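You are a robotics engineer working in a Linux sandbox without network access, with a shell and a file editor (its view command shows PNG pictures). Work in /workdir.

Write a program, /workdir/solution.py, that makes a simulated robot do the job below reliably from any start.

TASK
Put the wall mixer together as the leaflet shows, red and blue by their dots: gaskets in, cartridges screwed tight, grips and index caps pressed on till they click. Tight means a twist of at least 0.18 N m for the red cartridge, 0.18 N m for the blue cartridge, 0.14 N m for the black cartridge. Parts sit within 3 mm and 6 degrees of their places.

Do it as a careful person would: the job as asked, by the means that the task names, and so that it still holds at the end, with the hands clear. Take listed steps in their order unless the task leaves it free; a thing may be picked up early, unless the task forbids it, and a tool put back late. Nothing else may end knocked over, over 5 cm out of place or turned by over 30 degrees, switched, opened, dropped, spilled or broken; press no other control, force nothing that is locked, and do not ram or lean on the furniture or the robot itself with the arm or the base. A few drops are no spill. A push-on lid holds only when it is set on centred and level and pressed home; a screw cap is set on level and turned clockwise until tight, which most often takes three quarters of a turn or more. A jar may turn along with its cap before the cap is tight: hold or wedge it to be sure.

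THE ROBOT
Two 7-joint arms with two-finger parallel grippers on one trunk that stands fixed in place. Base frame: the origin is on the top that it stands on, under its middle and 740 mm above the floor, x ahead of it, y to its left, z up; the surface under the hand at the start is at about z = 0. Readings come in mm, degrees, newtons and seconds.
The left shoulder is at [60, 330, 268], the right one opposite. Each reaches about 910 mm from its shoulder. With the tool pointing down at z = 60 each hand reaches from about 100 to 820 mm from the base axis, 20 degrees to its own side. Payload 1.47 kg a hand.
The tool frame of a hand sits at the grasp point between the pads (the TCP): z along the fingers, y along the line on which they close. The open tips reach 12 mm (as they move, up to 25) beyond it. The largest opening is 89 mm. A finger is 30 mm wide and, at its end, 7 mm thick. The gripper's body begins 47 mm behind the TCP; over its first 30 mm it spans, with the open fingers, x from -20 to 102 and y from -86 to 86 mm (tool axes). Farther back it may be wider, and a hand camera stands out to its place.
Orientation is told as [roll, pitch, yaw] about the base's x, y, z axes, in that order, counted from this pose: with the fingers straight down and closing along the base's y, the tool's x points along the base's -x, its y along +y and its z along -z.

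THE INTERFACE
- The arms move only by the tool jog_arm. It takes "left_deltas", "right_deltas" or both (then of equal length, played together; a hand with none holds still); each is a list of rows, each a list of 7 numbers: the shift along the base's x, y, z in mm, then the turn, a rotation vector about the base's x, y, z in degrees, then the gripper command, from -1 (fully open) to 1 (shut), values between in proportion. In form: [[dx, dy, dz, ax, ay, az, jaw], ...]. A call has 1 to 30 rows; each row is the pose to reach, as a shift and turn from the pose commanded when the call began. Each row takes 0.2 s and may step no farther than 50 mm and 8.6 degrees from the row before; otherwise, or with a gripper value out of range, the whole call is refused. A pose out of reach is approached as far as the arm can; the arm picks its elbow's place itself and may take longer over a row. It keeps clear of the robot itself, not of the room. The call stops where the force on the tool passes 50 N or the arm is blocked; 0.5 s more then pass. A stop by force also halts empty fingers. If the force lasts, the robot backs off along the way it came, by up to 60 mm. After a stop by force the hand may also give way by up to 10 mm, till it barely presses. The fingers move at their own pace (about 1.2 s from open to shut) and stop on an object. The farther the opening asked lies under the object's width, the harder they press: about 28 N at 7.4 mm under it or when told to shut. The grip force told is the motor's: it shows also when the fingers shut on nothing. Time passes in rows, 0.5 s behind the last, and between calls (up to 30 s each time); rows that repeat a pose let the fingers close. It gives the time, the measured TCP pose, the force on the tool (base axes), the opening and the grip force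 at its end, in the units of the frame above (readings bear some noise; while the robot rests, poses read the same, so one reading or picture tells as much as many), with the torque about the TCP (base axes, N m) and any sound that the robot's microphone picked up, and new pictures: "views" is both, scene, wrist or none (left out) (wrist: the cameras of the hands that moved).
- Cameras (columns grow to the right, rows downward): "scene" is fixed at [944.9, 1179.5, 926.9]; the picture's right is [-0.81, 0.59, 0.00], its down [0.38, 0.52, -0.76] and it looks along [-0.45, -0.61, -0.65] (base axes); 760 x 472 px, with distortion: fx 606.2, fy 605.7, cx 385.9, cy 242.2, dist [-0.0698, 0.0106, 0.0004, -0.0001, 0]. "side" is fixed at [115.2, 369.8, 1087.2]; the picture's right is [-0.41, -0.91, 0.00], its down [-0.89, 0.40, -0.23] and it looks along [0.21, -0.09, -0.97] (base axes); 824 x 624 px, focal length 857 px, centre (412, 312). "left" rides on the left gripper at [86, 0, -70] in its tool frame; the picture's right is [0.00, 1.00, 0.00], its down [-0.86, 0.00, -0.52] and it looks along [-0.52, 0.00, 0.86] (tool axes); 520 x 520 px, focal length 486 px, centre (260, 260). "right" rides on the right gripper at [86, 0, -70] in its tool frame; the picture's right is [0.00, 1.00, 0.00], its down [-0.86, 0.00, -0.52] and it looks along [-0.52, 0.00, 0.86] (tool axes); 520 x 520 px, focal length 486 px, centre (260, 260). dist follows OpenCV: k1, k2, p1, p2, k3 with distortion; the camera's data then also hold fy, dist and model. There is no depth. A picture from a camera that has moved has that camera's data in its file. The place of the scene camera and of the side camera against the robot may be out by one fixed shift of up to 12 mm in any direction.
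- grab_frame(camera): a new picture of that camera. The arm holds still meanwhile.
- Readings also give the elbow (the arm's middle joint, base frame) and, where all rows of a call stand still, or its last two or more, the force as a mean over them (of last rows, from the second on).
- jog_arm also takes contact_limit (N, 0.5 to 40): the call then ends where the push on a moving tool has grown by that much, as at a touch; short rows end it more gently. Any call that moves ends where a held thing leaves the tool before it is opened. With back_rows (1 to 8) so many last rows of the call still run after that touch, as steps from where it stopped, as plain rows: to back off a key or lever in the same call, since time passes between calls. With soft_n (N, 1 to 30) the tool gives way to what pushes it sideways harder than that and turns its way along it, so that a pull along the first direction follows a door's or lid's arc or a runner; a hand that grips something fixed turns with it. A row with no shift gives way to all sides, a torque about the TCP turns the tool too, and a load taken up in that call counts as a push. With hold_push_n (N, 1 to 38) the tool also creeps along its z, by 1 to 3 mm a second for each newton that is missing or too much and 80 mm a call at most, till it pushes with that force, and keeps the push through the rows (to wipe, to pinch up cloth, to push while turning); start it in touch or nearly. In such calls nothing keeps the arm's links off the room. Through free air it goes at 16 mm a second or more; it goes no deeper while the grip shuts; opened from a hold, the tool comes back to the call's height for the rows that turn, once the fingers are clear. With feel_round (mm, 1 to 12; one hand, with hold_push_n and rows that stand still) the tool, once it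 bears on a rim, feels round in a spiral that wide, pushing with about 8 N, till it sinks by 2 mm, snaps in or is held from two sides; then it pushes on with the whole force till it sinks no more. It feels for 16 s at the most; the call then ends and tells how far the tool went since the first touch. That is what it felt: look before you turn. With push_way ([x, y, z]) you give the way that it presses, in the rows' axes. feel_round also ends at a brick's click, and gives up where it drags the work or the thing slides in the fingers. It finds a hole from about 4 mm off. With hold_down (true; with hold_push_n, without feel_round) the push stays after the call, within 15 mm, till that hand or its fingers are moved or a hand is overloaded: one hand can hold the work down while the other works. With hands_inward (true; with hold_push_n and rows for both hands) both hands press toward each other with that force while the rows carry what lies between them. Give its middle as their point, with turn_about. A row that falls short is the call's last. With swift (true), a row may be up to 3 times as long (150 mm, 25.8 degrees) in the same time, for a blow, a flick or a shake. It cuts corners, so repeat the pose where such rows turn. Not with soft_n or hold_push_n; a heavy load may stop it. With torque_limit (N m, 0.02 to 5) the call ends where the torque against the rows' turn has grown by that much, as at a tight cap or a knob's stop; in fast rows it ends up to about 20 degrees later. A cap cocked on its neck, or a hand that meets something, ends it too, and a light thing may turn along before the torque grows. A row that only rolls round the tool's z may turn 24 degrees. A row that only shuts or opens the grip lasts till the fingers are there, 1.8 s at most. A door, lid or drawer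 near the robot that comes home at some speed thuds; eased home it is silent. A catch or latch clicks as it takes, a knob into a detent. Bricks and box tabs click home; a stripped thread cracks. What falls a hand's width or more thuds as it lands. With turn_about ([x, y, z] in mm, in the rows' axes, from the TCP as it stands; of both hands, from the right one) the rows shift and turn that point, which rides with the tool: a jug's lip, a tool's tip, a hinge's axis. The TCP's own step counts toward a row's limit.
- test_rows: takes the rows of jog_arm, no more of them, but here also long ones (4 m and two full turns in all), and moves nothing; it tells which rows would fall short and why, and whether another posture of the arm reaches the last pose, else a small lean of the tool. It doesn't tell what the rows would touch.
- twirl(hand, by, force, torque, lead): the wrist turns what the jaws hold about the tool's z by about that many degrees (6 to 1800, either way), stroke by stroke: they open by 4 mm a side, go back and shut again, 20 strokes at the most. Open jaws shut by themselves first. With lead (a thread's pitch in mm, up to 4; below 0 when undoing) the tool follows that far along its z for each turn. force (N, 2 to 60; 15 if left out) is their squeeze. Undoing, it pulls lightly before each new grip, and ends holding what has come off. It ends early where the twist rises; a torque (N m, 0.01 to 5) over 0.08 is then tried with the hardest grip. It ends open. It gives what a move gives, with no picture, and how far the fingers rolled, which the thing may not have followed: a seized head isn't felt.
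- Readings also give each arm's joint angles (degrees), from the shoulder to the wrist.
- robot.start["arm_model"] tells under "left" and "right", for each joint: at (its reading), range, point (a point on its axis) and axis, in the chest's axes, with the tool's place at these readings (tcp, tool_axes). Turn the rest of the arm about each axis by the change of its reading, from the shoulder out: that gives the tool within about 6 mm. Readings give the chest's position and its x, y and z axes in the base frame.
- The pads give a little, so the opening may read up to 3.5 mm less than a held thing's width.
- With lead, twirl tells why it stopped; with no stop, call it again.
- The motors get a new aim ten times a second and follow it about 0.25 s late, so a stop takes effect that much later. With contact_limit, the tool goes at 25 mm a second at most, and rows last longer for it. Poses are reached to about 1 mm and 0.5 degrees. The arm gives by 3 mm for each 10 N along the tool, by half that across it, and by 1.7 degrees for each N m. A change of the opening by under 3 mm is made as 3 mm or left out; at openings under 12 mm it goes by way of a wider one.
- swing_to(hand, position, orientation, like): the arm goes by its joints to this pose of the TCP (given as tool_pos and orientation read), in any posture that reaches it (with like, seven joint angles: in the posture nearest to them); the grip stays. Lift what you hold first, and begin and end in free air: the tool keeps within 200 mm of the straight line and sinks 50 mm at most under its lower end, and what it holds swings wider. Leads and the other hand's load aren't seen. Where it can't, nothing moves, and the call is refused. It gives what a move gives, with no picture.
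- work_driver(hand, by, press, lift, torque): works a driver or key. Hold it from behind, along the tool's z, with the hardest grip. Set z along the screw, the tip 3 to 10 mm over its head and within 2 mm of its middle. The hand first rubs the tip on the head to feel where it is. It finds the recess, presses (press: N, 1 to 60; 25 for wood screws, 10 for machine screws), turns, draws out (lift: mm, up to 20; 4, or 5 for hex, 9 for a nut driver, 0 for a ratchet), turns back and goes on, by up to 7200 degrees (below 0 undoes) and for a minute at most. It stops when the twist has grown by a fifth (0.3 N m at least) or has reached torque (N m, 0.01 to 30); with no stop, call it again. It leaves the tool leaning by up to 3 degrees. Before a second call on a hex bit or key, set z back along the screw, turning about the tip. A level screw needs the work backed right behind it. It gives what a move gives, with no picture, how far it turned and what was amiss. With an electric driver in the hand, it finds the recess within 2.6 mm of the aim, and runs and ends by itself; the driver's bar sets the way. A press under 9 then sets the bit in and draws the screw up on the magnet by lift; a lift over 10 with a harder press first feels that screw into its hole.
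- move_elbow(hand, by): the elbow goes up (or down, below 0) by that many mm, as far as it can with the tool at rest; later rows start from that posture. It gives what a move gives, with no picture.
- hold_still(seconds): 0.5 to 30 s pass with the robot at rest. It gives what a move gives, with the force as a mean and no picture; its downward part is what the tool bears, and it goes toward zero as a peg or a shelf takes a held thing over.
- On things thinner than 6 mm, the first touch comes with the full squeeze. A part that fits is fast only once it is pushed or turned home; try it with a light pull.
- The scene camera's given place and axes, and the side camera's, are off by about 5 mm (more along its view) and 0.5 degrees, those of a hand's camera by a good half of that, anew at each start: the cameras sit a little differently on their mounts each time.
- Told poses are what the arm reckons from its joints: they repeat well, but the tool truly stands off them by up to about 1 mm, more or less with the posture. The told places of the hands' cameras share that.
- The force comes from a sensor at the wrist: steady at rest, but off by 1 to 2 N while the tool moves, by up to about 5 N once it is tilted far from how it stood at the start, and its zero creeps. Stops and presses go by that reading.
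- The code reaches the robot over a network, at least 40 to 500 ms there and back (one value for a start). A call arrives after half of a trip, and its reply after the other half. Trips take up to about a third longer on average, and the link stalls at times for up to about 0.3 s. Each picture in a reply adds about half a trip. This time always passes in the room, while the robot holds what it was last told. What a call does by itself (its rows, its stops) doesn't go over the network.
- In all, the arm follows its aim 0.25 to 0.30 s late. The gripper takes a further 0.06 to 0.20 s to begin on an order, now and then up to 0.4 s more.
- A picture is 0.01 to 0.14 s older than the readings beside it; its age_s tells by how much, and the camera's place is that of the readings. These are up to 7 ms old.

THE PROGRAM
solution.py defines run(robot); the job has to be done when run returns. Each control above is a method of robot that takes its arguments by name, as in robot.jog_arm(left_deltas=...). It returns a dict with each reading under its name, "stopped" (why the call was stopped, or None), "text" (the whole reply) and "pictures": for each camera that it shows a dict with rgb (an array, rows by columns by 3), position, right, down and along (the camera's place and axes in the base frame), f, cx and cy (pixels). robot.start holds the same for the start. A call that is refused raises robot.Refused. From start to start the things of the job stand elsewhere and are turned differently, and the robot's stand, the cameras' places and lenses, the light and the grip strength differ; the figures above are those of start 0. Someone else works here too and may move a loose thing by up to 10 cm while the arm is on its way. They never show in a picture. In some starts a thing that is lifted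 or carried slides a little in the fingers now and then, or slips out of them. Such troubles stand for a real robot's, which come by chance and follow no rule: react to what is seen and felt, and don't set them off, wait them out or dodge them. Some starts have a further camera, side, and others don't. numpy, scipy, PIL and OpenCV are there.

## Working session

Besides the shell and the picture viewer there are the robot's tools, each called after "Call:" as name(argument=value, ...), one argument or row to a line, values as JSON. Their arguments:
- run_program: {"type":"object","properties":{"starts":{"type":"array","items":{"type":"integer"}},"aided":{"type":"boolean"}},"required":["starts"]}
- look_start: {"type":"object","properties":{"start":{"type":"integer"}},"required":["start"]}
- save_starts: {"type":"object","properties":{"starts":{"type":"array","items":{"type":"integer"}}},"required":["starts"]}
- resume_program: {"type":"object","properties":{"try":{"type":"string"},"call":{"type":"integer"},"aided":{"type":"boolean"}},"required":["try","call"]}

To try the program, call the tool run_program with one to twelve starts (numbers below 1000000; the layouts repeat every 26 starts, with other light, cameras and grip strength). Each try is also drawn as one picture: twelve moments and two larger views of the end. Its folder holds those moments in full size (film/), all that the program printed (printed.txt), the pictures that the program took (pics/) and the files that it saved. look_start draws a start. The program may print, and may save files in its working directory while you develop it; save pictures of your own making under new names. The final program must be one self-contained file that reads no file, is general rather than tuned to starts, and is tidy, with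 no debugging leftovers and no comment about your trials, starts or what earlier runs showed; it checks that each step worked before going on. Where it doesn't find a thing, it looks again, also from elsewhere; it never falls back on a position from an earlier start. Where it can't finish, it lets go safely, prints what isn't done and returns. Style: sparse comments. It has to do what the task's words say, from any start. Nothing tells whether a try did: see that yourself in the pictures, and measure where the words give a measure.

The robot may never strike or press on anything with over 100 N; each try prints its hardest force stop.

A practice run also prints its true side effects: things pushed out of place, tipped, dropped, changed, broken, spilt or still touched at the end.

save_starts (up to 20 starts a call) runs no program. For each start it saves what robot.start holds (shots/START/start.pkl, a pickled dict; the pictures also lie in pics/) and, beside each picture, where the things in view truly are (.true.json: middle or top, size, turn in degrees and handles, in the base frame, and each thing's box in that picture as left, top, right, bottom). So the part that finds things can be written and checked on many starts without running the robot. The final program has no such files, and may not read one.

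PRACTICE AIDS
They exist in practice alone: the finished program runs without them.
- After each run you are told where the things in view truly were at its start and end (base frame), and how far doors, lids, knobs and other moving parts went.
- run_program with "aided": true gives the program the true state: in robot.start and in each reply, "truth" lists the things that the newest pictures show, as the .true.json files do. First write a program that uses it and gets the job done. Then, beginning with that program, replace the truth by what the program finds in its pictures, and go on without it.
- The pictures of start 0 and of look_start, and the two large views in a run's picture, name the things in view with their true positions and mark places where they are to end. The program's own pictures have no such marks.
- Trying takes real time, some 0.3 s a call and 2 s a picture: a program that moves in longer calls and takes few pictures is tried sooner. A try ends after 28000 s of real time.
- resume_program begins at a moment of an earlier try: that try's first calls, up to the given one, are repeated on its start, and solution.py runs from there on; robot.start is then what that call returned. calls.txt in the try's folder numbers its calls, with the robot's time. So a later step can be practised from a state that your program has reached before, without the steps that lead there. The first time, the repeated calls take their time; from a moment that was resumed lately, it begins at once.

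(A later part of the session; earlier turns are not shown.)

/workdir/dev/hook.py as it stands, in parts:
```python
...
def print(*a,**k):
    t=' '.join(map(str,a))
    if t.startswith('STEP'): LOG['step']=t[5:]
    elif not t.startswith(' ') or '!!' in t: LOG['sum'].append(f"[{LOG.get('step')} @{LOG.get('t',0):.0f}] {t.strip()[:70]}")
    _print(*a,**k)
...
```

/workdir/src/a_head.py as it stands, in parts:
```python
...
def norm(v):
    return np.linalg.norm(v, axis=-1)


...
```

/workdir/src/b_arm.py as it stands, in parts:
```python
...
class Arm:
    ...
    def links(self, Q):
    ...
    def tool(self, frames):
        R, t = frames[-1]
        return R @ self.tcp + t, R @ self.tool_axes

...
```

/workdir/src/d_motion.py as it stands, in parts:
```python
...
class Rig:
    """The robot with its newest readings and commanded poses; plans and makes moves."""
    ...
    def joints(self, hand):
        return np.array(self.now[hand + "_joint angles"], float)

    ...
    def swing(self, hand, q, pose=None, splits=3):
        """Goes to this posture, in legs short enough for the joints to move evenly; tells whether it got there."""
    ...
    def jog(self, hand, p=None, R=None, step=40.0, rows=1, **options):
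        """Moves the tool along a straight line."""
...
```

Call:
resume_program(
  try="022_start0",
  call=292,
  aided=true,
)

```text
start 0: the program crashed; ended at 826 s after 2 calls; force stops 1, the hardest at 65 N; side effects: mixer hot sleeve is still touched; picture: runs/023_start0/film.png
truly, at the start (base frame, mm): fibre gasket middle [406.0, 497.0, 20.0], turned -139.0 degrees; chrome sleeve middle [261.0, 297.0, 16.0], turned -178.0 degrees; fibre gasket middle [353.0, 452.0, 20.0], turned -139.0 degrees; chrome sleeve middle [233.0, -25.0, 16.0], turned -16.0 degrees; chrome sleeve middle [109.0, 13.0, 16.0], turned 147.0 degrees; red cartridge middle [511.0, 384.0, 13.0], turned -83.0 degrees; red banded grip middle [54.0, 178.0, 15.0], turned -73.0 degrees; red index cap middle [598.0, 659.0, 5.0], turned -50.0 degrees; blue cartridge middle [712.0, 387.0, 13.0], turned 91.0 degrees; blue banded grip middle [272.0, 60.0, 15.0], turned -170.0 degrees; blue index cap middle [664.0, 550.0, 5.0], turned -54.0 degrees; black cartridge middle [415.0, 433.0, 32.0], turned -105.0 degrees; black diverter grip middle [204.0, 100.0, 14.0], turned 55.0 degrees; wall mixer leaflet middle [520.0, 14.0, 133.0], turned -129.0 degrees; cartridge block middle [397.0, 455.0, 11.0], turned -139.0 degrees
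truly, at the end (base frame, mm): fibre gasket middle [444.0, 303.0, 98.0], turned 174.0 degrees; chrome sleeve middle [288.0, 303.0, 75.0], turned -176.0 degrees; fibre gasket middle [334.0, 192.0, 98.0], turned 134.0 degrees; chrome sleeve middle [445.0, 303.0, 104.0], turned -1.0 degrees; chrome sleeve middle [109.0, 13.0, 16.0], turned 147.0 degrees; red cartridge middle [444.0, 303.0, 112.0], turned 1.0 degrees; red banded grip middle [54.0, 178.0, 15.0], turned -73.0 degrees; red index cap middle [598.0, 659.0, 5.0], turned -50.0 degrees; blue cartridge middle [334.0, 192.0, 112.0], turned -139.0 degrees; blue banded grip middle [272.0, 60.0, 15.0], turned -170.0 degrees; blue index cap middle [664.0, 550.0, 5.0], turned -54.0 degrees; black cartridge middle [389.0, 247.0, 111.0], turned -120.0 degrees; black diverter grip middle [204.0, 100.0, 14.0], turned 55.0 degrees; cartridge block middle [397.0, 455.0, 11.0], turned -139.0 degrees; wall mixer leaflet middle [520.0, 14.0, 133.0], turned -129.0 degrees
['stopped', 'text', 'time_s', 'left_tool_pos', 'left_orientation', 'left_ft_force', 'left_torque', 'left_grip_width', 'left_gripper_force', 'left_joint angles', 'left_elbow', 'right_tool_pos', 'right_orientation', 'right_ft_force', 'right_torque', 'right_grip_width', 'right_gripper_force', 'right_joint angles', 'right_elbow', "left joints allow a turn about the tool's z of", 'chest position', 'chest axes', 'truth', 'pictures', 'arm_model']
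[ 70.9 -18.9 -51.  154.3 157.2 -40.3  24.3]
   !! REFUSED swing_to it found no way there; nothing moved {'position': [533.0, 190.0, 281.0], 'like': [42.0, -20.0, -26.0, 144.0, 79.0, 15.0, 26.0]}
   #2 826 swing l [279.3, 305.7, 90.9] [3, -4, -21] q [70, -17, -50, 154, 152, -37, 23]  dq 34 F [-3.5, -1.1, -0.6] w 40.2 25.7  ['stopped (left hand): the force on the tool passed its limit at 65 N (the readings are from after the stop)']
Traceback (most recent call last):
  File "solution.py", line 1453, in run
    print(rig.swing('left',np.array([13.0, -22.0, 0.0, 133.0, 0.0, 70.0, 28.0])))
          ~~~~~~~~~^^^^^^^^^^^^^^^^^^^^^^^^^^^^^^^^^^^^^^^^^^^^^^^^^^^^^^^^^^^^^
  File "solution.py", line 441, in swing
    return self.swing(hand, Q[10], None, splits - 1) and self.swing(hand, q, pose, splits - 1)
           ~~~~~~~~~~^^^^^^^^^^^^^^^^^^^^^^^^^^^^^^^
  File "solution.py", line 441, in swing
    return self.swing(hand, Q[10], None, splits - 1) and self.swing(hand, q, pose, splits - 1)
           ~~~~~~~~~~^^^^^^^^^^^^^^^^^^^^^^^^^^^^^^^
  File "solution.py", line 439, in swing
    raise Failed(reply["stopped"])
<run_path>.Failed: stopped (left hand): the force on the tool passed its limit at 65 N (the readings are from after the stop); the commanded pose is now the measured one
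```

```bash
cd /workdir && cat > dev/e14.py <<'EOF'
def run(robot):
    rig=Rig(robot);h='left';rig.opening[h]=30;arm=rig.arms[h]
    rig.jog(h,rig.aim[h][0]+[0,0,130]);q0=rig.joints(h);print(q0)
    def sw(q):
        a=rig.joints(h);Q=np.linspace(a,q,21);P,R=arm.tool(arm.links(Q));up=R[:,2,:]
        ang=lambda u,v:np.degrees(np.arccos(np.clip(u@v,-1,1)))
        ok=rig.swing(h,np.array(q,float),None,0)
        print(ok,np.round(q).astype(int).tolist(),'dq %.0f'%np.abs(rig.joints(h)-q).max(),'bow %.0f'%norm(P-np.linspace(P[0],P[-1],21)).max(),'ends %.0f fromstart %.0f offboth %.0f'%(ang(up[0],up[-1]),ang(up,up[0]).max(),np.minimum(ang(up,up[0]),ang(up,up[-1])).max()),'t',rig.now['time_s']);return ok
    g=np.array([13.0,-22,0,123,0,80,28])
    for n in(1,2,3,4,6,8):
        a=rig.joints(h)
        if all(sw(q) for q in np.linspace(a,g,n+1)[1:]): break
    for d in([0,0,0,0,0,30,0],[0,0,0,0,0,60,0],[0,0,0,0,0,85,0],[0,0,0,0,40,0,0],[0,0,0,0,70,0,0]):
        if sw(g+d): sw(g)
    for t in(15,25,45):
        b=g+[0,0,0,0,0,t,0];sw(b)
        for d in(40,90,140):
            if sw(b-[0,0,0,0,0,0,d]): sw(b)
EOF
./build dev/e14.py
```

```text
1410 solution.py
```

Call:
resume_program(
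  try="022_start0",
  call=292,
)

```text
start 0: the program ran to its end; ended at 918 s after 43 calls; force stops 0; side effects: mixer hot sleeve is still touched; picture: runs/024_start0/film.png
truly, at the start (base frame, mm): fibre gasket middle [406.0, 497.0, 20.0], turned -139.0 degrees; chrome sleeve middle [261.0, 297.0, 16.0], turned -178.0 degrees; fibre gasket middle [353.0, 452.0, 20.0], turned -139.0 degrees; chrome sleeve middle [233.0, -25.0, 16.0], turned -16.0 degrees; chrome sleeve middle [109.0, 13.0, 16.0], turned 147.0 degrees; red cartridge middle [511.0, 384.0, 13.0], turned -83.0 degrees; red banded grip middle [54.0, 178.0, 15.0], turned -73.0 degrees; red index cap middle [598.0, 659.0, 5.0], turned -50.0 degrees; blue cartridge middle [712.0, 387.0, 13.0], turned 91.0 degrees; blue banded grip middle [272.0, 60.0, 15.0], turned -170.0 degrees; blue index cap middle [664.0, 550.0, 5.0], turned -54.0 degrees; black cartridge middle [415.0, 433.0, 32.0], turned -105.0 degrees; black diverter grip middle [204.0, 100.0, 14.0], turned 55.0 degrees; wall mixer leaflet middle [520.0, 14.0, 133.0], turned -129.0 degrees; cartridge block middle [397.0, 455.0, 11.0], turned -139.0 degrees
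truly, at the end (base frame, mm): chrome sleeve middle [201.0, 292.0, 339.0], turned 43.0 degrees; fibre gasket middle [334.0, 192.0, 98.0], turned 134.0 degrees; chrome sleeve middle [445.0, 303.0, 104.0], turned -1.0 degrees; chrome sleeve middle [109.0, 13.0, 16.0], turned 147.0 degrees; red cartridge middle [444.0, 303.0, 112.0], turned 1.0 degrees; red banded grip middle [54.0, 178.0, 15.0], turned -73.0 degrees; red index cap middle [598.0, 659.0, 5.0], turned -50.0 degrees; blue cartridge middle [334.0, 192.0, 112.0], turned -139.0 degrees; blue banded grip middle [272.0, 60.0, 15.0], turned -170.0 degrees; blue index cap middle [664.0, 550.0, 5.0], turned -54.0 degrees; black cartridge middle [389.0, 247.0, 111.0], turned -120.0 degrees; black diverter grip middle [204.0, 100.0, 14.0], turned 55.0 degrees; cartridge block middle [397.0, 455.0, 11.0], turned -139.0 degrees
.2
True [13, -22, 0, 123, 0, 140, 28] dq 2 bow 34 ends 60 fromstart 60 offboth 30 t 844.5
True [13, -22, 0, 123, 0, 80, 28] dq 1 bow 35 ends 60 fromstart 60 offboth 30 t 846.9
True [13, -22, 0, 123, 0, 165, 28] dq 2 bow 68 ends 85 fromstart 85 offboth 42 t 849.7
True [13, -22, 0, 123, 0, 80, 28] dq 1 bow 68 ends 85 fromstart 85 offboth 43 t 852.6
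True [13, -22, 0, 123, 40, 80, 28] dq 0 bow 14 ends 39 fromstart 39 offboth 20 t 854.4
True [13, -22, 0, 123, 0, 80, 28] dq 2 bow 14 ends 39 fromstart 39 offboth 20 t 856.4
True [13, -22, 0, 123, 70, 80, 28] dq 1 bow 41 ends 68 fromstart 68 offboth 34 t 858.9
True [13, -22, 0, 123, 0, 80, 28] dq 0 bow 42 ends 69 fromstart 69 offboth 34 t 861.4
True [13, -22, 0, 123, 0, 95, 28] dq 1 bow 2 ends 15 fromstart 15 offboth 7 t 862.8
True [13, -22, 0, 123, 0, 95, -12] dq 1 bow 0 ends 11 fromstart 11 offboth 6 t 864.7
True [13, -22, 0, 123, 0, 95, 28] dq 2 bow 0 ends 11 fromstart 11 offboth 5 t 866.7
True [13, -22, 0, 123, 0, 95, -62] dq 0 bow 0 ends 22 fromstart 22 offboth 12 t 869.6
True [13, -22, 0, 123, 0, 95, 28] dq 1 bow 0 ends 22 fromstart 22 offboth 12 t 872.4
True [13, -22, 0, 123, 0, 95, -112] dq 1 bow 0 ends 30 fromstart 30 offboth 18 t 876.3
True [13, -22, 0, 123, 0, 95, 28] dq 1 bow 0 ends 30 fromstart 30 offboth 18 t 880.2
True [13, -22, 0, 123, 0, 105, 28] dq 1 bow 1 ends 10 fromstart 10 offboth 5 t 881.5
True [13, -22, 0, 123, 0, 105, -12] dq 1 bow 0 ends 17 fromstart 17 offboth 9 t 883.3
True [13, -22, 0, 123, 0, 105, 28] dq 1 bow 0 ends 17 fromstart 17 offboth 9 t 885.3
True [13, -22, 0, 123, 0, 105, -62] dq 1 bow 0 ends 36 fromstart 36 offboth 19 t 888.3
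True [13, -22, 0, 123, 0, 105, 28] dq 1 bow 0 ends 36 fromstart 36 offboth 19 t 891.1
True [13, -22, 0, 123, 0, 105, -112] dq 1 bow 0 ends 49 fromstart 49 offboth 29 t 895.0
True [13, -22, 0, 123, 0, 105, 28] dq 1 bow 0 ends 49 fromstart 49 offboth 29 t 898.9
True [13, -22, 0, 123, 0, 125, 28] dq 1 bow 4 ends 20 fromstart 20 offboth 10 t 900.4
True [13, -22, 0, 123, 0, 125, -12] dq 1 bow 0 ends 28 fromstart 28 offboth 14 t 902.5
True [13, -22, 0, 123, 0, 125, 28] dq 1 bow 0 ends 29 fromstart 29 offboth 14 t 904.5
True [13, -22, 0, 123, 0, 125, -62] dq 0 bow 0 ends 61 fromstart 61 offboth 32 t 907.3
True [13, -22, 0, 123, 0, 125, 28] dq 1 bow 0 ends 61 fromstart 61 offboth 32 t 910.1
True [13, -22, 0, 123, 0, 125, -112] dq 1 bow 0 ends 85 fromstart 85 offboth 49 t 914.0
True [13, -22, 0, 123, 0, 125, 28] dq 1 bow 0 ends 85 fromstart 85 offboth 49 t 917.8
```

```bash
cd /workdir && ls && wc -l src/*.py && cat src/a_head.py src/b_arm.py src/c_space.py
```

```text
__pycache__
build
dev
pics
py
runs
shots
solution.py
src
start0
tmp
   77 src/a_head.py
  101 src/b_arm.py
   46 src/c_space.py
  243 src/d_motion.py
  151 src/e_picture.py
   90 src/f_mixer.py
  170 src/f_parts.py
   56 src/f_things.py
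   39 src/g_look.py
  134 src/h_table.py
  188 src/i_handle.py
   97 src/j_job.py
 1392 total
"""Assembles the wall mixer: gaskets, cartridges, sleeves, grips and index caps."""
import collections
import copy
import itertools

import cv2
import numpy as np
from scipy.ndimage import maximum_filter
from scipy.optimize import least_squares
from scipy.spatial.transform import Rotation

X, Y, Z = np.eye(3)
DOWN = np.diag([-1.0, 1.0, -1.0])
HANDS = ("left", "right")
OPEN = 89.0


class Failed(Exception):
    """A step did not work out, but may be tried again."""


class Lost(Exception):
    """The job cannot go on."""


# Geometry

def norm(v):
    return np.linalg.norm(v, axis=-1)


def unit(v):
    return v / np.maximum(norm(v), 1e-9)[..., None]


def turn(axis, degrees):
    return Rotation.from_rotvec(np.multiply.outer(degrees, axis), degrees=True).as_matrix()


def rotvec(R):
    return Rotation.from_matrix(R).as_rotvec(degrees=True)


def heading(v):
    return np.degrees(np.arctan2(v[..., 1], v[..., 0]))


def wrap(degrees, period=360.0):
    return (degrees + period / 2) % period - period / 2


def at_height(p, z):
    return np.array([p[0], p[1], z], float)


def pointing(yaw, tilt=0.0):
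    """Tool axes with the camera looking towards yaw; a positive tilt lifts the camera."""
    return turn(Z, yaw) @ turn(Y, tilt) @ DOWN


def frame_along(axis):
    side = unit(np.cross(axis, X if abs(axis[0]) < 0.8 else Y))
    return np.stack([np.cross(side, axis), side, axis], 1)


def grid(*axes):
    return np.stack(np.meshgrid(*axes, indexing="ij"), -1).reshape(-1, len(axes)).astype(float)


def ring(count):
    return turn(Z, np.arange(count) * 360 / count) @ X


def tip(width):
    """How far the fingertips reach beyond the TCP at this opening."""
    return np.sqrt(55.0 ** 2 - (width / 2 - 9.0) ** 2) - 30.04


# Arms and free space

def beads(a, b, radius, n):
    return np.c_[np.linspace(a, b, n), np.broadcast_to(radius, n)]


# Balls (x, y, z, radius) round each link of the upright right arm, measured from its shoulder.
LINK_BALLS = [
    np.vstack([beads([0, 0, -225], [0, 0, -60], 49, 5)]),
    np.vstack([beads([0, 0, 0], [0, 40, 0], 51, 2)]),
    np.vstack([beads([0, 72, 0], [0, 72, 120], 49, 4), beads([0, 0, 135], [0, 0, 190], 48, 2), [[0, 36, 130, 47]]]),
    np.vstack([beads([10, 0, 235], [52, 0, 293], 47, 3), [[52, -40, 293, 47]]]),
    np.vstack([beads([52, -66, 293], [-22, -60, 380], 46, 4), beads([-25, 0, 390], [-25, 0, 450], 45, 2)]),
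    np.vstack([beads([-25, 0, 490], [-25, -25, 520], 40, 2), beads([-25, -52, 550], [-25, -52, 635], 36, 3)]),
    np.vstack([beads([-25, 0, 635], [-105, 0, 615], 44, 3), beads([-101, 0, 660], [-101, 0, 700], 41, 2),
               [[-62, 0, 670, 40]]]),
]
BODY_BALLS = np.vstack([
    beads([0, -10, -130], [0, 10, -130], 38, 2), beads([0, -22, -92], [0, 22, -92], 31, 3),
    beads([0, -29, -64], [0, 29, -64], 25, 3), beads([-39, 0, -106], [-39, 0, -94], 21, 2),
    beads([45, 0, -113], [65, 0, -101], 10, 2), beads([0, 48, -162], [0, -48, -162], 13, 2),
    [[87, 0, -85, 21], [0, 0, -160, 39]]])


def finger_balls(width):
    y, z = width / 2, tip(width)
    finger = np.vstack([
        beads([-11.5, y + 3.5, z - 3.5], [11.5, y + 3.5, z - 3.5], 3.6, 4),
        beads([-10, y + 5, z - 15], [10, y + 5, z - 15], [5, 8, 5], 3),
        beads([-10, y + 5, z - 28], [10, y + 5, z - 28], [5, 8, 5], 3),
        [[0, y + 9, z - 44, 14], [0, y + 23, z - 57, 11], [0, 1.34 * y + 34, 1.65 * z - 89, 11]]])
    return np.vstack([finger, finger * [1, -1, 1, 1]])


def hand_balls(width):
    """Balls round the gripper, in the tool frame."""
    return np.vstack([BODY_BALLS, finger_balls(width)])


class Arm:
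    """Kinematics of one arm, worked out for many postures at a time."""

    def __init__(self, model, chest, chest_axes):
        self.points = np.array(model["point"]) @ chest_axes + chest
        self.axes = unit(np.array(model["axis"]) @ chest_axes)
        self.low, self.high = np.array(model["range"]).T
        self.shoulder = self.points[0].copy()
        self.tcp = np.array(model["tcp"]) @ chest_axes + chest
        self.tool_axes = (np.array(model["tool_axes"]) @ chest_axes).T
        for i, angle in enumerate(model["at"]):
            R, p = turn(self.axes[i], -angle), self.points[i]
            self.points[i + 1:] = (self.points[i + 1:] - p) @ R.T + p
            self.axes[i + 1:] = self.axes[i + 1:] @ R.T
            self.tcp, self.tool_axes = R @ (self.tcp - p) + p, R @ self.tool_axes
        self.sense = np.sign(self.axes[0, 2])

    def links(self, Q):
        R, t = np.tile(np.eye(3), (len(Q), 1, 1)), np.zeros((len(Q), 3))
        frames = [(R, t)]
        for q, axis, point in zip(np.radians(Q).T[..., None, None], self.axes, self.points):
            K = np.cross(np.eye(3), axis)
            turned = R @ (np.eye(3) + np.sin(q) * K + (1 - np.cos(q)) * (K @ K))
            R, t = turned, t + (R - turned) @ point
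            frames.append((R, t))
        return frames

    def tool(self, frames):
        R, t = frames[-1]
        return R @ self.tcp + t, R @ self.tool_axes

    def solve(self, P, R, Q, rounds=25):
        """Postures near Q that put the tool at P, R, and which of them get there."""
        Q = np.array(Q, float)
        for _ in range(rounds):
            frames = self.links(Q)
            p, r = self.tool(frames)
            miss = np.c_[(P - p) / 300, np.radians(rotvec(R @ r.transpose(0, 2, 1)))]
            if norm(miss).max() < 1e-3:
                break
            axes = np.stack([f[0] @ a for f, a in zip(frames, self.axes)], 1)
            points = np.stack([f[0] @ c + f[1] for f, c in zip(frames, self.points)], 1)
            J = np.concatenate([np.cross(axes, p[:, None] - points) / 300, axes], 2)
            eased = J * np.clip(np.minimum(Q - self.low, self.high - Q) / 25 - 0.22, 0.02, 1)[..., None]
            step = eased @ np.linalg.solve(J.transpose(0, 2, 1) @ eased + 1e-3 * np.eye(6), miss[..., None])
            step = np.degrees(step[..., 0])
            step /= np.maximum(1, np.abs(step).max(1, keepdims=True) / 20)
            Q = np.clip(Q + step, self.low + 6, self.high - 6)
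        return Q, norm(miss) < 4e-3

    def balls(self, Q, hand):
        """Centres, radii and link numbers of the balls round the arm; the hand counts as link 7."""
        frames = self.links(Q)
        p, r = self.tool(frames)
        centres = [(b[:, :3] * [1, self.sense, 1] + self.shoulder) @ R.transpose(0, 2, 1) + t[:, None]
                   for b, (R, t) in zip(LINK_BALLS, frames)]
        centres.append(hand[:, :3] @ r.transpose(0, 2, 1) + p[:, None])
        groups = LINK_BALLS + [hand]
        return (np.concatenate(centres, 1), np.concatenate([b[:, 3] for b in groups]),
                np.repeat(np.arange(8), [len(b) for b in groups]))


def box(centre, R, size, margin):
    return np.asarray(centre, float), R, np.asarray(size) / 2, 0.0, margin


def cylinder(foot, axis, radius, height, margin):
    return foot + axis * height / 2, frame_along(axis), Z * height / 2, radius, margin


def distance_to(solid, points):
    centre, R, half, radius, margin = solid
    q = np.abs((points - centre) @ R) - half
    side = np.hypot(np.maximum(q[..., 0], 0), np.maximum(q[..., 1], 0)) - radius
    inside = np.minimum(np.maximum(side, q[..., 2]), 0)
    return np.hypot(np.maximum(side, 0), np.maximum(q[..., 2], 0)) + inside - margin


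class Space:
    """What the arms keep clear of: solids by name, a floor and a fence along the table's edges."""

    def __init__(self, arms):
        self.solids = {"pole": [box([-55, 0, 60], np.eye(3), [215, 96, 120], 8),
                                cylinder(np.array([-15.0, 0, 90]), unit(Z - X / 4), 40, 900, 15)],
                       "feet": [cylinder(at_height(arm.shoulder, 0), Z, 64, 11, 2) for arm in arms]}
        self.floor = 0.0
        self.fence = np.zeros((0, 3)), np.zeros(0)

    def distance(self, points, skip=()):
        """Distance to the nearest solid."""
        flat = points.reshape(-1, 3)
        low, high = flat.min(0), flat.max(0)
        nearest = np.full(len(flat), 200.0)
        for name, solids in self.solids.items():
            for solid in solids if name not in skip else ():
                extent = norm(solid[2]) + solid[3] + 80
                if norm(np.clip(solid[0], low, high) - solid[0]) < extent:
                    near = np.flatnonzero(flat[:, 2] < solid[0][2] + extent)
                    nearest[near] = np.minimum(nearest[near], distance_to(solid, flat[near]))
        return nearest.reshape(points.shape[:-1])

    def gaps(self, centres, radii, skip=()):
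        """Free room round each ball."""
        normals, offsets = self.fence
        fence = (offsets - centres @ normals.T).min(-1, initial=200.0)
        return np.minimum(np.minimum(self.distance(centres, skip), fence), centres[..., 2] - self.floor) - radii
```

```bash
cd /workdir && cat src/d_motion.py src/e_picture.py
```

```text
# Motion

Stance = collections.namedtuple("Stance", "hand q p R index cost")
# Starting postures for the search: elbow up, with the wrist plain, sideways or folded over.
SEEDS = np.array([[0, 15, 0, 120, 0, 45, 0], [90, -40, -70, 160, -80, 35, 20], [-90, -40, 70, 160, 80, 35, -20],
                  [-70, -20, 55, 150, -155, -40, 165], [70, -20, -55, 150, 155, -40, -165]], float)


def opposite(hand):
    return HANDS[hand == HANDS[0]]


def padded(shape, by):
    return shape + [0, 0, 0, by]


def ball_gap(a, a_radii, b, b_radii):
    squares = (a * a).sum(-1)[:, :, None] + (b * b).sum(-1)[:, None] - 2 * a @ b.transpose(0, 2, 1)
    return (np.sqrt(np.maximum(squares, 0)) - a_radii[:, None] - b_radii).min((1, 2))


def strain(arm, Q):
    """How awkward each posture is."""
    limits = np.maximum(25 - np.minimum(Q - arm.low, arm.high - Q), 0).sum(1)
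    return (0.4 * limits + 0.1 * np.abs(Q[:, 2]) + 0.05 * np.abs(Q[:, 4]) + 0.5 * np.maximum(12 - np.abs(Q[:, 5]), 0)
            + 0.5 * np.maximum(50 - Q[:, 3], 0))


class Rig:
    """The robot with its newest readings and commanded poses; plans and makes moves."""

    def __init__(self, robot):
        self.robot, self.now = robot, dict(robot.start)
        chest = np.array(self.now["chest position"]), np.array(self.now["chest axes"])
        self.arms = {hand: Arm(self.now["arm_model"][hand], *chest) for hand in HANDS}
        self.space = Space(self.arms.values())
        self.aim = {hand: self.pose(hand) for hand in HANDS}
        self.opening = {hand: self.width(hand) for hand in HANDS}
        self.load = {hand: np.zeros((0, 4)) for hand in HANDS}
        self.rest = {}

    def pose(self, hand):
        R = Rotation.from_euler("xyz", self.now[hand + "_orientation"], degrees=True).as_matrix()
        return np.array(self.now[hand + "_tool_pos"], float), R @ DOWN

    def joints(self, hand):
        return np.array(self.now[hand + "_joint angles"], float)

    def width(self, hand):
        return self.now[hand + "_grip_width"]

    def squeeze(self, hand):
        return self.now[hand + "_gripper_force"]

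    def shape(self, hand):
        return np.vstack([hand_balls(self.width(hand)), self.load[hand]])

    def call(self, control, **arguments):
        reply = getattr(self.robot, control)(**arguments)
        self.now.update(reply)
        return reply

    def clearance(self, hand, Q, shape, skip=(), parked=True):
        """Least free room round the arm in each posture; the other arm counts as parked if it can be."""
        centres, radii, link = self.arms[hand].balls(Q, shape)
        moving, outer = link >= 3, np.r_[np.zeros(np.sum(link < 7), bool), shape[:, 2] > -120]
        gaps = self.space.gaps(centres[:, moving], (radii + 12 * (link < 6))[moving], skip).min(1)
        for near, far, slack in ((link >= 6, link <= 3, 28), (link == 7, link == 4, 12), (link == 5, link <= 2, 8),
                                 (outer, link == 5, 8)):
            gaps = np.minimum(gaps, ball_gap(centres[:, near], radii[near], centres[:, far], radii[far]) - slack)
        other = opposite(hand)
        q = self.rest[other].q if parked and other in self.rest else self.joints(other)
        theirs, sizes, _ = self.arms[other].balls(q[None], self.shape(other))
        return np.minimum(gaps, ball_gap(centres[:, moving], radii[moving], theirs, sizes) - 20)

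    def postures(self, hand, P, R, cost, shape, skip=(), ends=(), count=60):
        """Free postures for the best of the tool poses P, R, cheapest first.

        Each of ends holds further places, one for each pose, that a straight move has to reach.
        """
        arm, stages = self.arms[hand], [P, *ends]
        centres = np.concatenate([shape[:, :3] @ R.transpose(0, 2, 1) + p[:, None] for p in stages], 1)
        radii = np.tile(shape[:, 3], len(stages))
        room = (self.space.distance(centres, skip) - radii).min(1)
        free = (room > 0) & (self.space.gaps(centres, radii, self.space.solids).min(1) > 0)
        reach = np.max([norm(p - 247 * R[:, :, 2] - arm.shoulder) for p in stages], 0)
        cost = cost + 3 * np.maximum(6 - room, 0)
        order = [i for i in np.argsort(cost) if free[i] and reach[i] < 725 and cost[i] < np.inf]
        for first in range(0, len(order), count):
            index = np.repeat(order[first:first + count], len(SEEDS))
            Q, good = self.seeds(arm, P[index], R[index]), True
            price = cost[index]
            for k, p in reversed(list(enumerate(stages))):
                before = Q
                Q, reached = arm.solve(p[index], R[index], Q, 40 if k == len(ends) else 12)
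                good = good & reached & ((k == len(ends)) | (np.abs(Q - before).max(1) < 50))
                index, Q, price, good = index[good], Q[good], price[good], good[good]
                if not len(Q):
                    break
                gaps = self.clearance(hand, Q, shape, skip)
                good = (gaps > 0) & (Q[:, 3] > 32) & (Q[:, 3] < 173)
                price = price + (strain(arm, Q) + 0.5 * np.maximum(15 - gaps, 0)) / len(stages)
            price = price + 0.04 * np.abs(Q - self.joints(hand)).max(1)
            found = [Stance(hand, Q[j], P[index[j]], R[index[j]], index[j], price[j]) for j in np.argsort(price) if good[j]]
            yield from found

    @staticmethod
    def seeds(arm, P, R):
        Q = np.tile(SEEDS, (len(P) // len(SEEDS), 1))
        bearing = heading(P - 247 * R[:, :, 2] - arm.shoulder)
        Q[:, 0] += bearing
        Q[:, 6] = wrap(Q[:, 6] + bearing - heading(R[:, :, 1]) - 90)
        Q[:, 0::2] *= arm.sense
        return np.clip(Q, arm.low + 6, arm.high - 6)

    def passable(self, hand, a, b, skip):
        arm = self.arms[hand]
        Q = np.linspace(a, b, int(np.abs(b - a).max() / 2.5) + 3)
        p, _ = arm.tool(arm.links(Q))
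        gaps = self.clearance(hand, Q, self.shape(hand), skip, parked=False)
        need = np.minimum(0.12 * np.minimum(norm(p - p[0]), norm(p - p[-1])), 15)
        return bool((gaps >= need + np.linspace(min(gaps[0], 0), 0, len(Q)) - 1).all())

    def above(self, hand, q):
        """Postures that lead from q into the open."""
        arm = self.arms[hand]
        (p,), (R,) = arm.tool(arm.links(q[None]))
        out = at_height(p - arm.shoulder, 0)
        inward = unit(out) * (np.clip(norm(out), 300, 520) - norm(out))
        P = np.array([p + 90 * Z + inward / 3, at_height(p + inward, max(p[2], 370))])
        Q, good = arm.solve(P, R, np.tile(q, (2, 1)))
        return list(Q[good])

    def route(self, hand, goal, skip):
        """Postures to pass through on a free way to the goal."""
        start, arm = self.joints(hand), self.arms[hand]
        middle = (start + goal) / 2
        tucked = [np.r_[j1, j2, 0, j4, middle[4], j6, middle[6]] for j1 in (middle[0], start[0], goal[0])
                  for j2, j4, j6 in ((-20, 105, 90), (-10, 75, 60), (10, 80, 90))]
        nodes = [start, goal] + self.above(hand, start) + self.above(hand, goal)
        nodes += list(np.clip(tucked, arm.low + 6, arm.high - 6))
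        free = {}
        for hops in range(4):
            ways = [(0, *via, 1) for via in itertools.permutations(range(2, len(nodes)), hops)]
            for way in sorted(ways, key=lambda w: norm(np.diff([nodes[i] for i in w], axis=0)).sum()):
                for a, b in zip(way, way[1:]):
                    if (a, b) not in free:
                        free[a, b] = free[b, a] = self.passable(hand, nodes[a], nodes[b], skip) and (
                            b == 1 or self.clearance(hand, nodes[b][None], self.shape(hand), skip, False)[0] > 5)
                    if not free[a, b]:
                        break
                else:
                    return [nodes[i] for i in way[1:]]
        return None

    def travel(self, stance, skip=()):
        way = self.route(stance.hand, stance.q, skip)
        return way is not None and all(self.swing(stance.hand, q, (stance.p, stance.R) if q is way[-1] else None) for q in way)

    def go_first(self, stances, skip=()):
        """Takes a hand to the first stance that it can get to, once the other arm has made room."""
        for stance in itertools.islice(stances, 6):
            self.park(opposite(stance.hand))
            if self.travel(stance, skip):
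                return stance
        return None

    def park(self, hand):
        rest = self.rest.get(hand)
        if rest and np.abs(self.joints(hand) - rest.q).max() > 3 and self.travel(rest):
            self.rest[hand] = rest._replace(q=self.joints(hand))

    def choose_rest(self, hand, busy):
        """Picks a folded stance for this arm that keeps it far from the busy points."""
        arm, options = self.arms[hand], grid(np.arange(-120, 121, 20), [200, 300], [460, 560])
        P = turn(Z, options[:, 0]) @ X * options[:, 1:2] + at_height(arm.shoulder, 0) + options[:, 2:] * Z
        stances = self.postures(hand, P, pointing(options[:, 0] + 180), np.zeros(len(P)), padded(hand_balls(OPEN), 30))

        def nuisance(stance):
            (centres,), _, link = arm.balls(stance.q[None], BODY_BALLS)
            return stance.cost - 0.2 * norm(centres[link >= 3, None] - busy).min()

        self.rest.pop(hand, None)
        for stance in sorted(stances, key=nuisance)[:8]:
            if self.route(hand, stance.q, ()):
                self.rest[hand] = stance
                break

    def fence_in(self, points, mixer=None):
        """Keeps the arms over the table, since walls may stand round it; the side before the spout is open."""
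        yaws = np.arange(0, 90, 0.5) if mixer is None else mixer.yaw + np.arange(-15, 15, 0.5)
        R = min(turn(Z, yaws), key=lambda r: np.prod(np.ptp(points @ r, axis=0)[:2]))
        normals = np.array([Y, X, -X, -Y])[:4 if mixer is None else 3] @ R.T
        shoulders = np.array([arm.shoulder for arm in self.arms.values()])
        self.space.fence = normals, np.maximum((points @ normals.T).max(0) - 25, (shoulders @ normals.T).max(0) + 200)

    def swing(self, hand, q, pose=None, splits=3):
        """Goes to this posture, in legs short enough for the joints to move evenly; tells whether it got there."""
        arm = self.arms[hand]
        Q = np.linspace(self.joints(hand), q, 21)
        P, axes = arm.tool(arm.links(Q))
        p, R = pose or (P[-1], axes[-1])
        bow, sag = norm(P - np.linspace(P[0], p, len(P))).max(), min(P[0, 2], p[2]) - P[:, 2].min()
        if not splits or (bow < 170 and sag < 35):
            orientation = Rotation.from_matrix(R @ DOWN).as_euler("xyz", degrees=True).tolist()
            try:
                reply = self.call("swing_to", hand=hand, position=p.tolist(), orientation=orientation, like=q.tolist())
            except self.robot.Refused:
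                if not splits or np.abs(q - Q[0]).max() < 25:
                    return False
            else:
                self.arrive(hand, reply, p, R)
                if reply["stopped"]:
                    raise Failed(reply["stopped"])
                return True
        return self.swing(hand, Q[10], None, splits - 1) and self.swing(hand, q, pose, splits - 1)

    def arrive(self, hand, reply, p, R):
        here = self.pose(hand)
        self.aim[hand] = here if reply["stopped"] or norm(here[0] - p) > 5 else (p, R)
        if "left the tool" in (reply["stopped"] or ""):
            raise Failed("the part slipped out of the fingers")

    def jog(self, hand, p=None, R=None, step=40.0, rows=1, **options):
        """Moves the tool along a straight line."""
        p0, R0 = self.aim[hand]
        p, R = p0 if p is None else p, R0 if R is None else R
        change = np.r_[p - p0, rotvec(R @ R0.T)]
        rows = int(min(30, max(rows, np.ceil(norm(change[:3]) / step), np.ceil(norm(change[3:]) / 7))))
        jaw = float(np.clip(1 - 2 * self.opening[hand] / OPEN, -1, 1))
        deltas = [(change * (i + 1) / rows).tolist() + [jaw] for i in range(rows)]
        reply = self.call("jog_arm", **{hand + "_deltas": deltas}, **options)
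        self.arrive(hand, reply, p, R)
        if "on the row's line" in (reply["stopped"] or ""):
            way = unit(p - p0)
            self.aim[hand] = p0 + way * ((self.pose(hand)[0] - p0) @ way), R
        return reply

    def jaws(self, hand, opening):
        self.opening[hand] = opening
        return self.jog(hand)



# Pictures

PLAIN, RED, BLUE, BRASS, FIBRE, BRIGHT, BLACK, DARK, WOOD, TINT = range(10)


def ramp(values, low, high):
    return np.clip((values - low) / (high - low), 0, 1)


def classify(tone):
    """How well each pixel fits each kind of surface."""
    u, v, light = tone.transpose(2, 0, 1)
    red = ramp(u - 0.3 * v, 0.36, 0.56)
    blue = ramp(v, -0.34, -0.52)
    brass = ramp(v - 0.8 * u, 0.22, 0.4)
    fibre = ramp(u - 0.5 * v, 0.13, 0.22) * ramp(u, 0.7, 0.5)
    grey = ramp(u, -0.07, -0.14) * (1 - blue)
    plain = 1 - np.max([red, blue, brass, fibre, grey], 0)
    wood = ramp(v - 1.3 * u, 0.03, 0.1) * ramp(light, -0.1, 0.15) * plain
    tint = np.maximum(ramp(u - 0.3 * v, 0.12, 0.3), ramp(v, -0.26, -0.42))
    return np.dstack([plain, red, blue, brass, fibre, grey * ramp(light, -0.3, 0.1), grey * ramp(light, 0.4, 0),
                      ramp(light, -0.1, -0.5), wood, tint])


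class Picture:
    """A picture with its camera's geometry; colours are told as log ratios to the table's colour."""

    def __init__(self, data, mount=np.zeros(6)):
        self.told = (np.array(data["position"], float),
                     Rotation.from_matrix(np.array([data["right"], data["down"], data["along"]]).T).as_matrix())
        self.focal = np.array([data["f"], data.get("fy", data["f"])])
        self.middle = np.array([data["cx"], data["cy"]]) - 0.5
        self.k1, self.k2 = data.get("dist", (0, 0))[:2]
        self.remount(mount)
        self.rgb = cv2.GaussianBlur(np.asarray(data["rgb"], np.float32), (0, 0), 0.8)
        self.shown, self.robot = np.ones(self.rgb.shape[:2], np.uint8), []
        r, g, b = np.log(self.rgb + 4).transpose(2, 0, 1)
        tone = np.dstack([r - g, g - b, (r + g + b) / 3])
        sample, brown = tone[::4, ::4].reshape(-1, 3), np.array([0.28, 0.34, 4.3])
        for span in (0.15, 0.1, 0.08, 0.06, 0.06):
            near = (np.abs(sample - brown) < [span, 1.3 * span, 0.6]).all(1)
            if near.sum() > 200:
                brown = np.median(sample[near], 0)
        self.brown, self.tone = brown, tone - brown.astype(np.float32)
        self.classes = classify(self.tone)

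    def remount(self, mount):
        p, R = self.told
        self.p, self.R = p + R @ mount[:3], R @ Rotation.from_rotvec(mount[3:], degrees=True).as_matrix()
        return self

    def stretch(self, n):
        r2 = np.minimum((n * n).sum(-1, keepdims=True), 2)
        return 1 + self.k1 * r2 + self.k2 * r2 * r2

    def project(self, points):
        q = (points - self.p) @ self.R
        n = q[..., :2] / np.maximum(q[..., 2:], 1)
        return n * self.stretch(n) * self.focal + self.middle

    def rays(self, pixels):
        n = bent = (pixels - self.middle) / self.focal
        for _ in range(4):
            n = bent / self.stretch(n)
        return unit(np.concatenate([n, np.ones(n.shape[:-1] + (1,))], -1) @ self.R.T)

    def on_level(self, pixels, z):
        rays = self.rays(pixels)
        return self.p + rays * (z - self.p[2]) / np.minimum(rays[..., 2:], -1e-3)

    def scale(self, point):
        """Pixels to the millimetre at this point."""
        return self.focal[0] / np.maximum((point - self.p) @ self.R[:, 2], 1)

    def read(self, image, points, outside=0.0):
        """The image's values where these points show."""
        u, v = np.moveaxis(np.rint(self.project(points)).astype(int), -1, 0)
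        rows, columns = self.shown.shape
        i, j = np.clip(v, 0, rows - 1), np.clip(u, 0, columns - 1)
        shows = (i == v) & (j == u) & (self.shown[i, j] > 0)
        return np.where(shows[..., None] if image.ndim == 3 else shows, image[i, j], outside)

    def edges(self, points, tangents, reach, sides=None):
        """Seeks edges across an outline, between the surfaces at its two sides; gives pixels, normals and merits."""
        pixels = self.project(points)
        normals = unit(self.project(points + 0.2 * tangents) - pixels) @ [[0, 1], [-1, 0]]
        steps, each = np.arange(-int(2 * reach) - 4, int(2 * reach) + 5) / 2, np.arange(len(points))
        line = np.float32(pixels[:, None] + steps[:, None] * normals[:, None])
        rgb = cv2.remap(self.rgb, line, None, cv2.INTER_LINEAR, borderMode=cv2.BORDER_REPLICATE)
        slope = norm(rgb[:, 5:-1] - rgb[:, 1:-5])
        before, here, after = slope[:, :-2], slope[:, 1:-1], slope[:, 2:]
        merit = np.sqrt(here / (norm(rgb[:, 4:-4]) + 25)) * (here >= before) * (here >= after)
        shown = cv2.remap(self.shown, line, None, cv2.INTER_NEAREST)
        merit *= shown[:, 8:] * shown[:, :-8] * self.read(self.shown, points)[:, None]
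        if sides is not None:
            u, v = np.clip(np.rint(line).astype(int), 0, np.array(self.shown.shape[::-1]) - 1).transpose(2, 0, 1)
            leaning = self.classes[v, u, sides[1][:, None]] - self.classes[v, u, sides[0][:, None]]
            merit *= np.clip(leaning[:, 8:] - leaning[:, :-8], 0.05, 1)
        best = each, np.argmax(merit * (1 - 0.4 * (steps[4:-4] / reach) ** 2), 1)
        shifts = steps[4:-4] + 0.25 * np.clip((before - after) / np.minimum(before - 2 * here + after, -1e-6), -1, 1)
        return pixels + shifts[best][:, None] * normals, normals, merit[best]

    def without(self, solids=()):
        """This picture with the robot and the solids blanked out."""
        picture = copy.copy(self)
        picture.shown = np.ones_like(self.shown)
        for corners in self.robot + [(grid(*np.outer(half + 1, [-1, 1]))[:, None] + radius * ring(12)).reshape(-1, 3) @ R.T + centre
                                     for centre, R, half, radius, _ in solids]:
            cloud = np.linspace(corners[:, None], corners[::len(corners) // 9 + 1], 12).reshape(-1, 3)
            cloud = cloud[(cloud - self.p) @ self.R[:, 2] > 10]
            if len(cloud):
                cv2.fillConvexPoly(picture.shown, cv2.convexHull(np.int32(self.project(cloud))), 0)
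        return picture

    def table(self):
        u, v, light = cv2.GaussianBlur(self.tone, (0, 0), 1.2).transpose(2, 0, 1)
        return (np.abs(u) < 0.09) & (np.abs(v - 1.3 * u) < 0.09) & (np.abs(light + 0.15) < 0.6) & (self.shown > 0)

    def table_points(self):
        """Points on the rim of the table's surface as far as it shows."""
        mask = cv2.morphologyEx(np.uint8(cv2.blur(np.float32(self.table()), (7, 7)) > 0.7), cv2.MORPH_OPEN, np.ones((9, 9)))
        rims = [c[:, 0] for c in cv2.findContours(mask, cv2.RETR_EXTERNAL, cv2.CHAIN_APPROX_SIMPLE)[0]
                if cv2.contourArea(c) > 1500]
        patches = [self.on_level(rim, 0) for rim in rims]
        return np.vstack([np.zeros((0, 3))] + [p for p in patches if norm(p - [300, 0, 0]).min() < 700])

    def spots(self, surface, diameter, z, least=0.15):
        """Places at height z where a patch of this surface stands out, the clearest first."""
        size = max(3, int(diameter * self.scale(self.on_level(self.middle, z)))) // 2 * 2 + 1
        share = self.classes[..., surface] * self.shown
        contrast = cv2.blur(share, (size, size)) - cv2.blur(share, (2 * size + 1, 2 * size + 1))
        contrast = cv2.GaussianBlur(contrast, (0, 0), size / 6)
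        rows, columns = np.nonzero((contrast == maximum_filter(contrast, size)) & (contrast > least))
        return self.on_level(np.c_[columns, rows][np.argsort(-contrast[rows, columns])[:10]], z)


def picture_of(rig, camera, data, mount=np.zeros(6)):
    """Makes a Picture that knows where the robot stood."""
    picture = Picture(data, mount)
    sphere = unit(grid([-1, 0, 1], [-1, 0, 1], [-1, 0, 1]))
    for hand in HANDS:
        width, (p, R) = rig.width(hand), rig.pose(hand)
        (centres,), radii, link = rig.arms[hand].balls(rig.joints(hand)[None], hand_balls(width))
        apart = (link < 6) | (hand != camera)
        picture.robot += [centre + (radius + 9) * sphere for centre, radius in zip(centres[apart], radii[apart])]
        for side in (-1, 1) if hand == camera else ():
            for finger in (grid([-16, 16], [-0.7, 8], [-50, 1]), grid([-10, 10], [0, 16], [-50, -9])):
                picture.robot.append((finger + [0, width / 2, tip(width)]) * [1, side, 1] @ R.T + p)
    return picture
```

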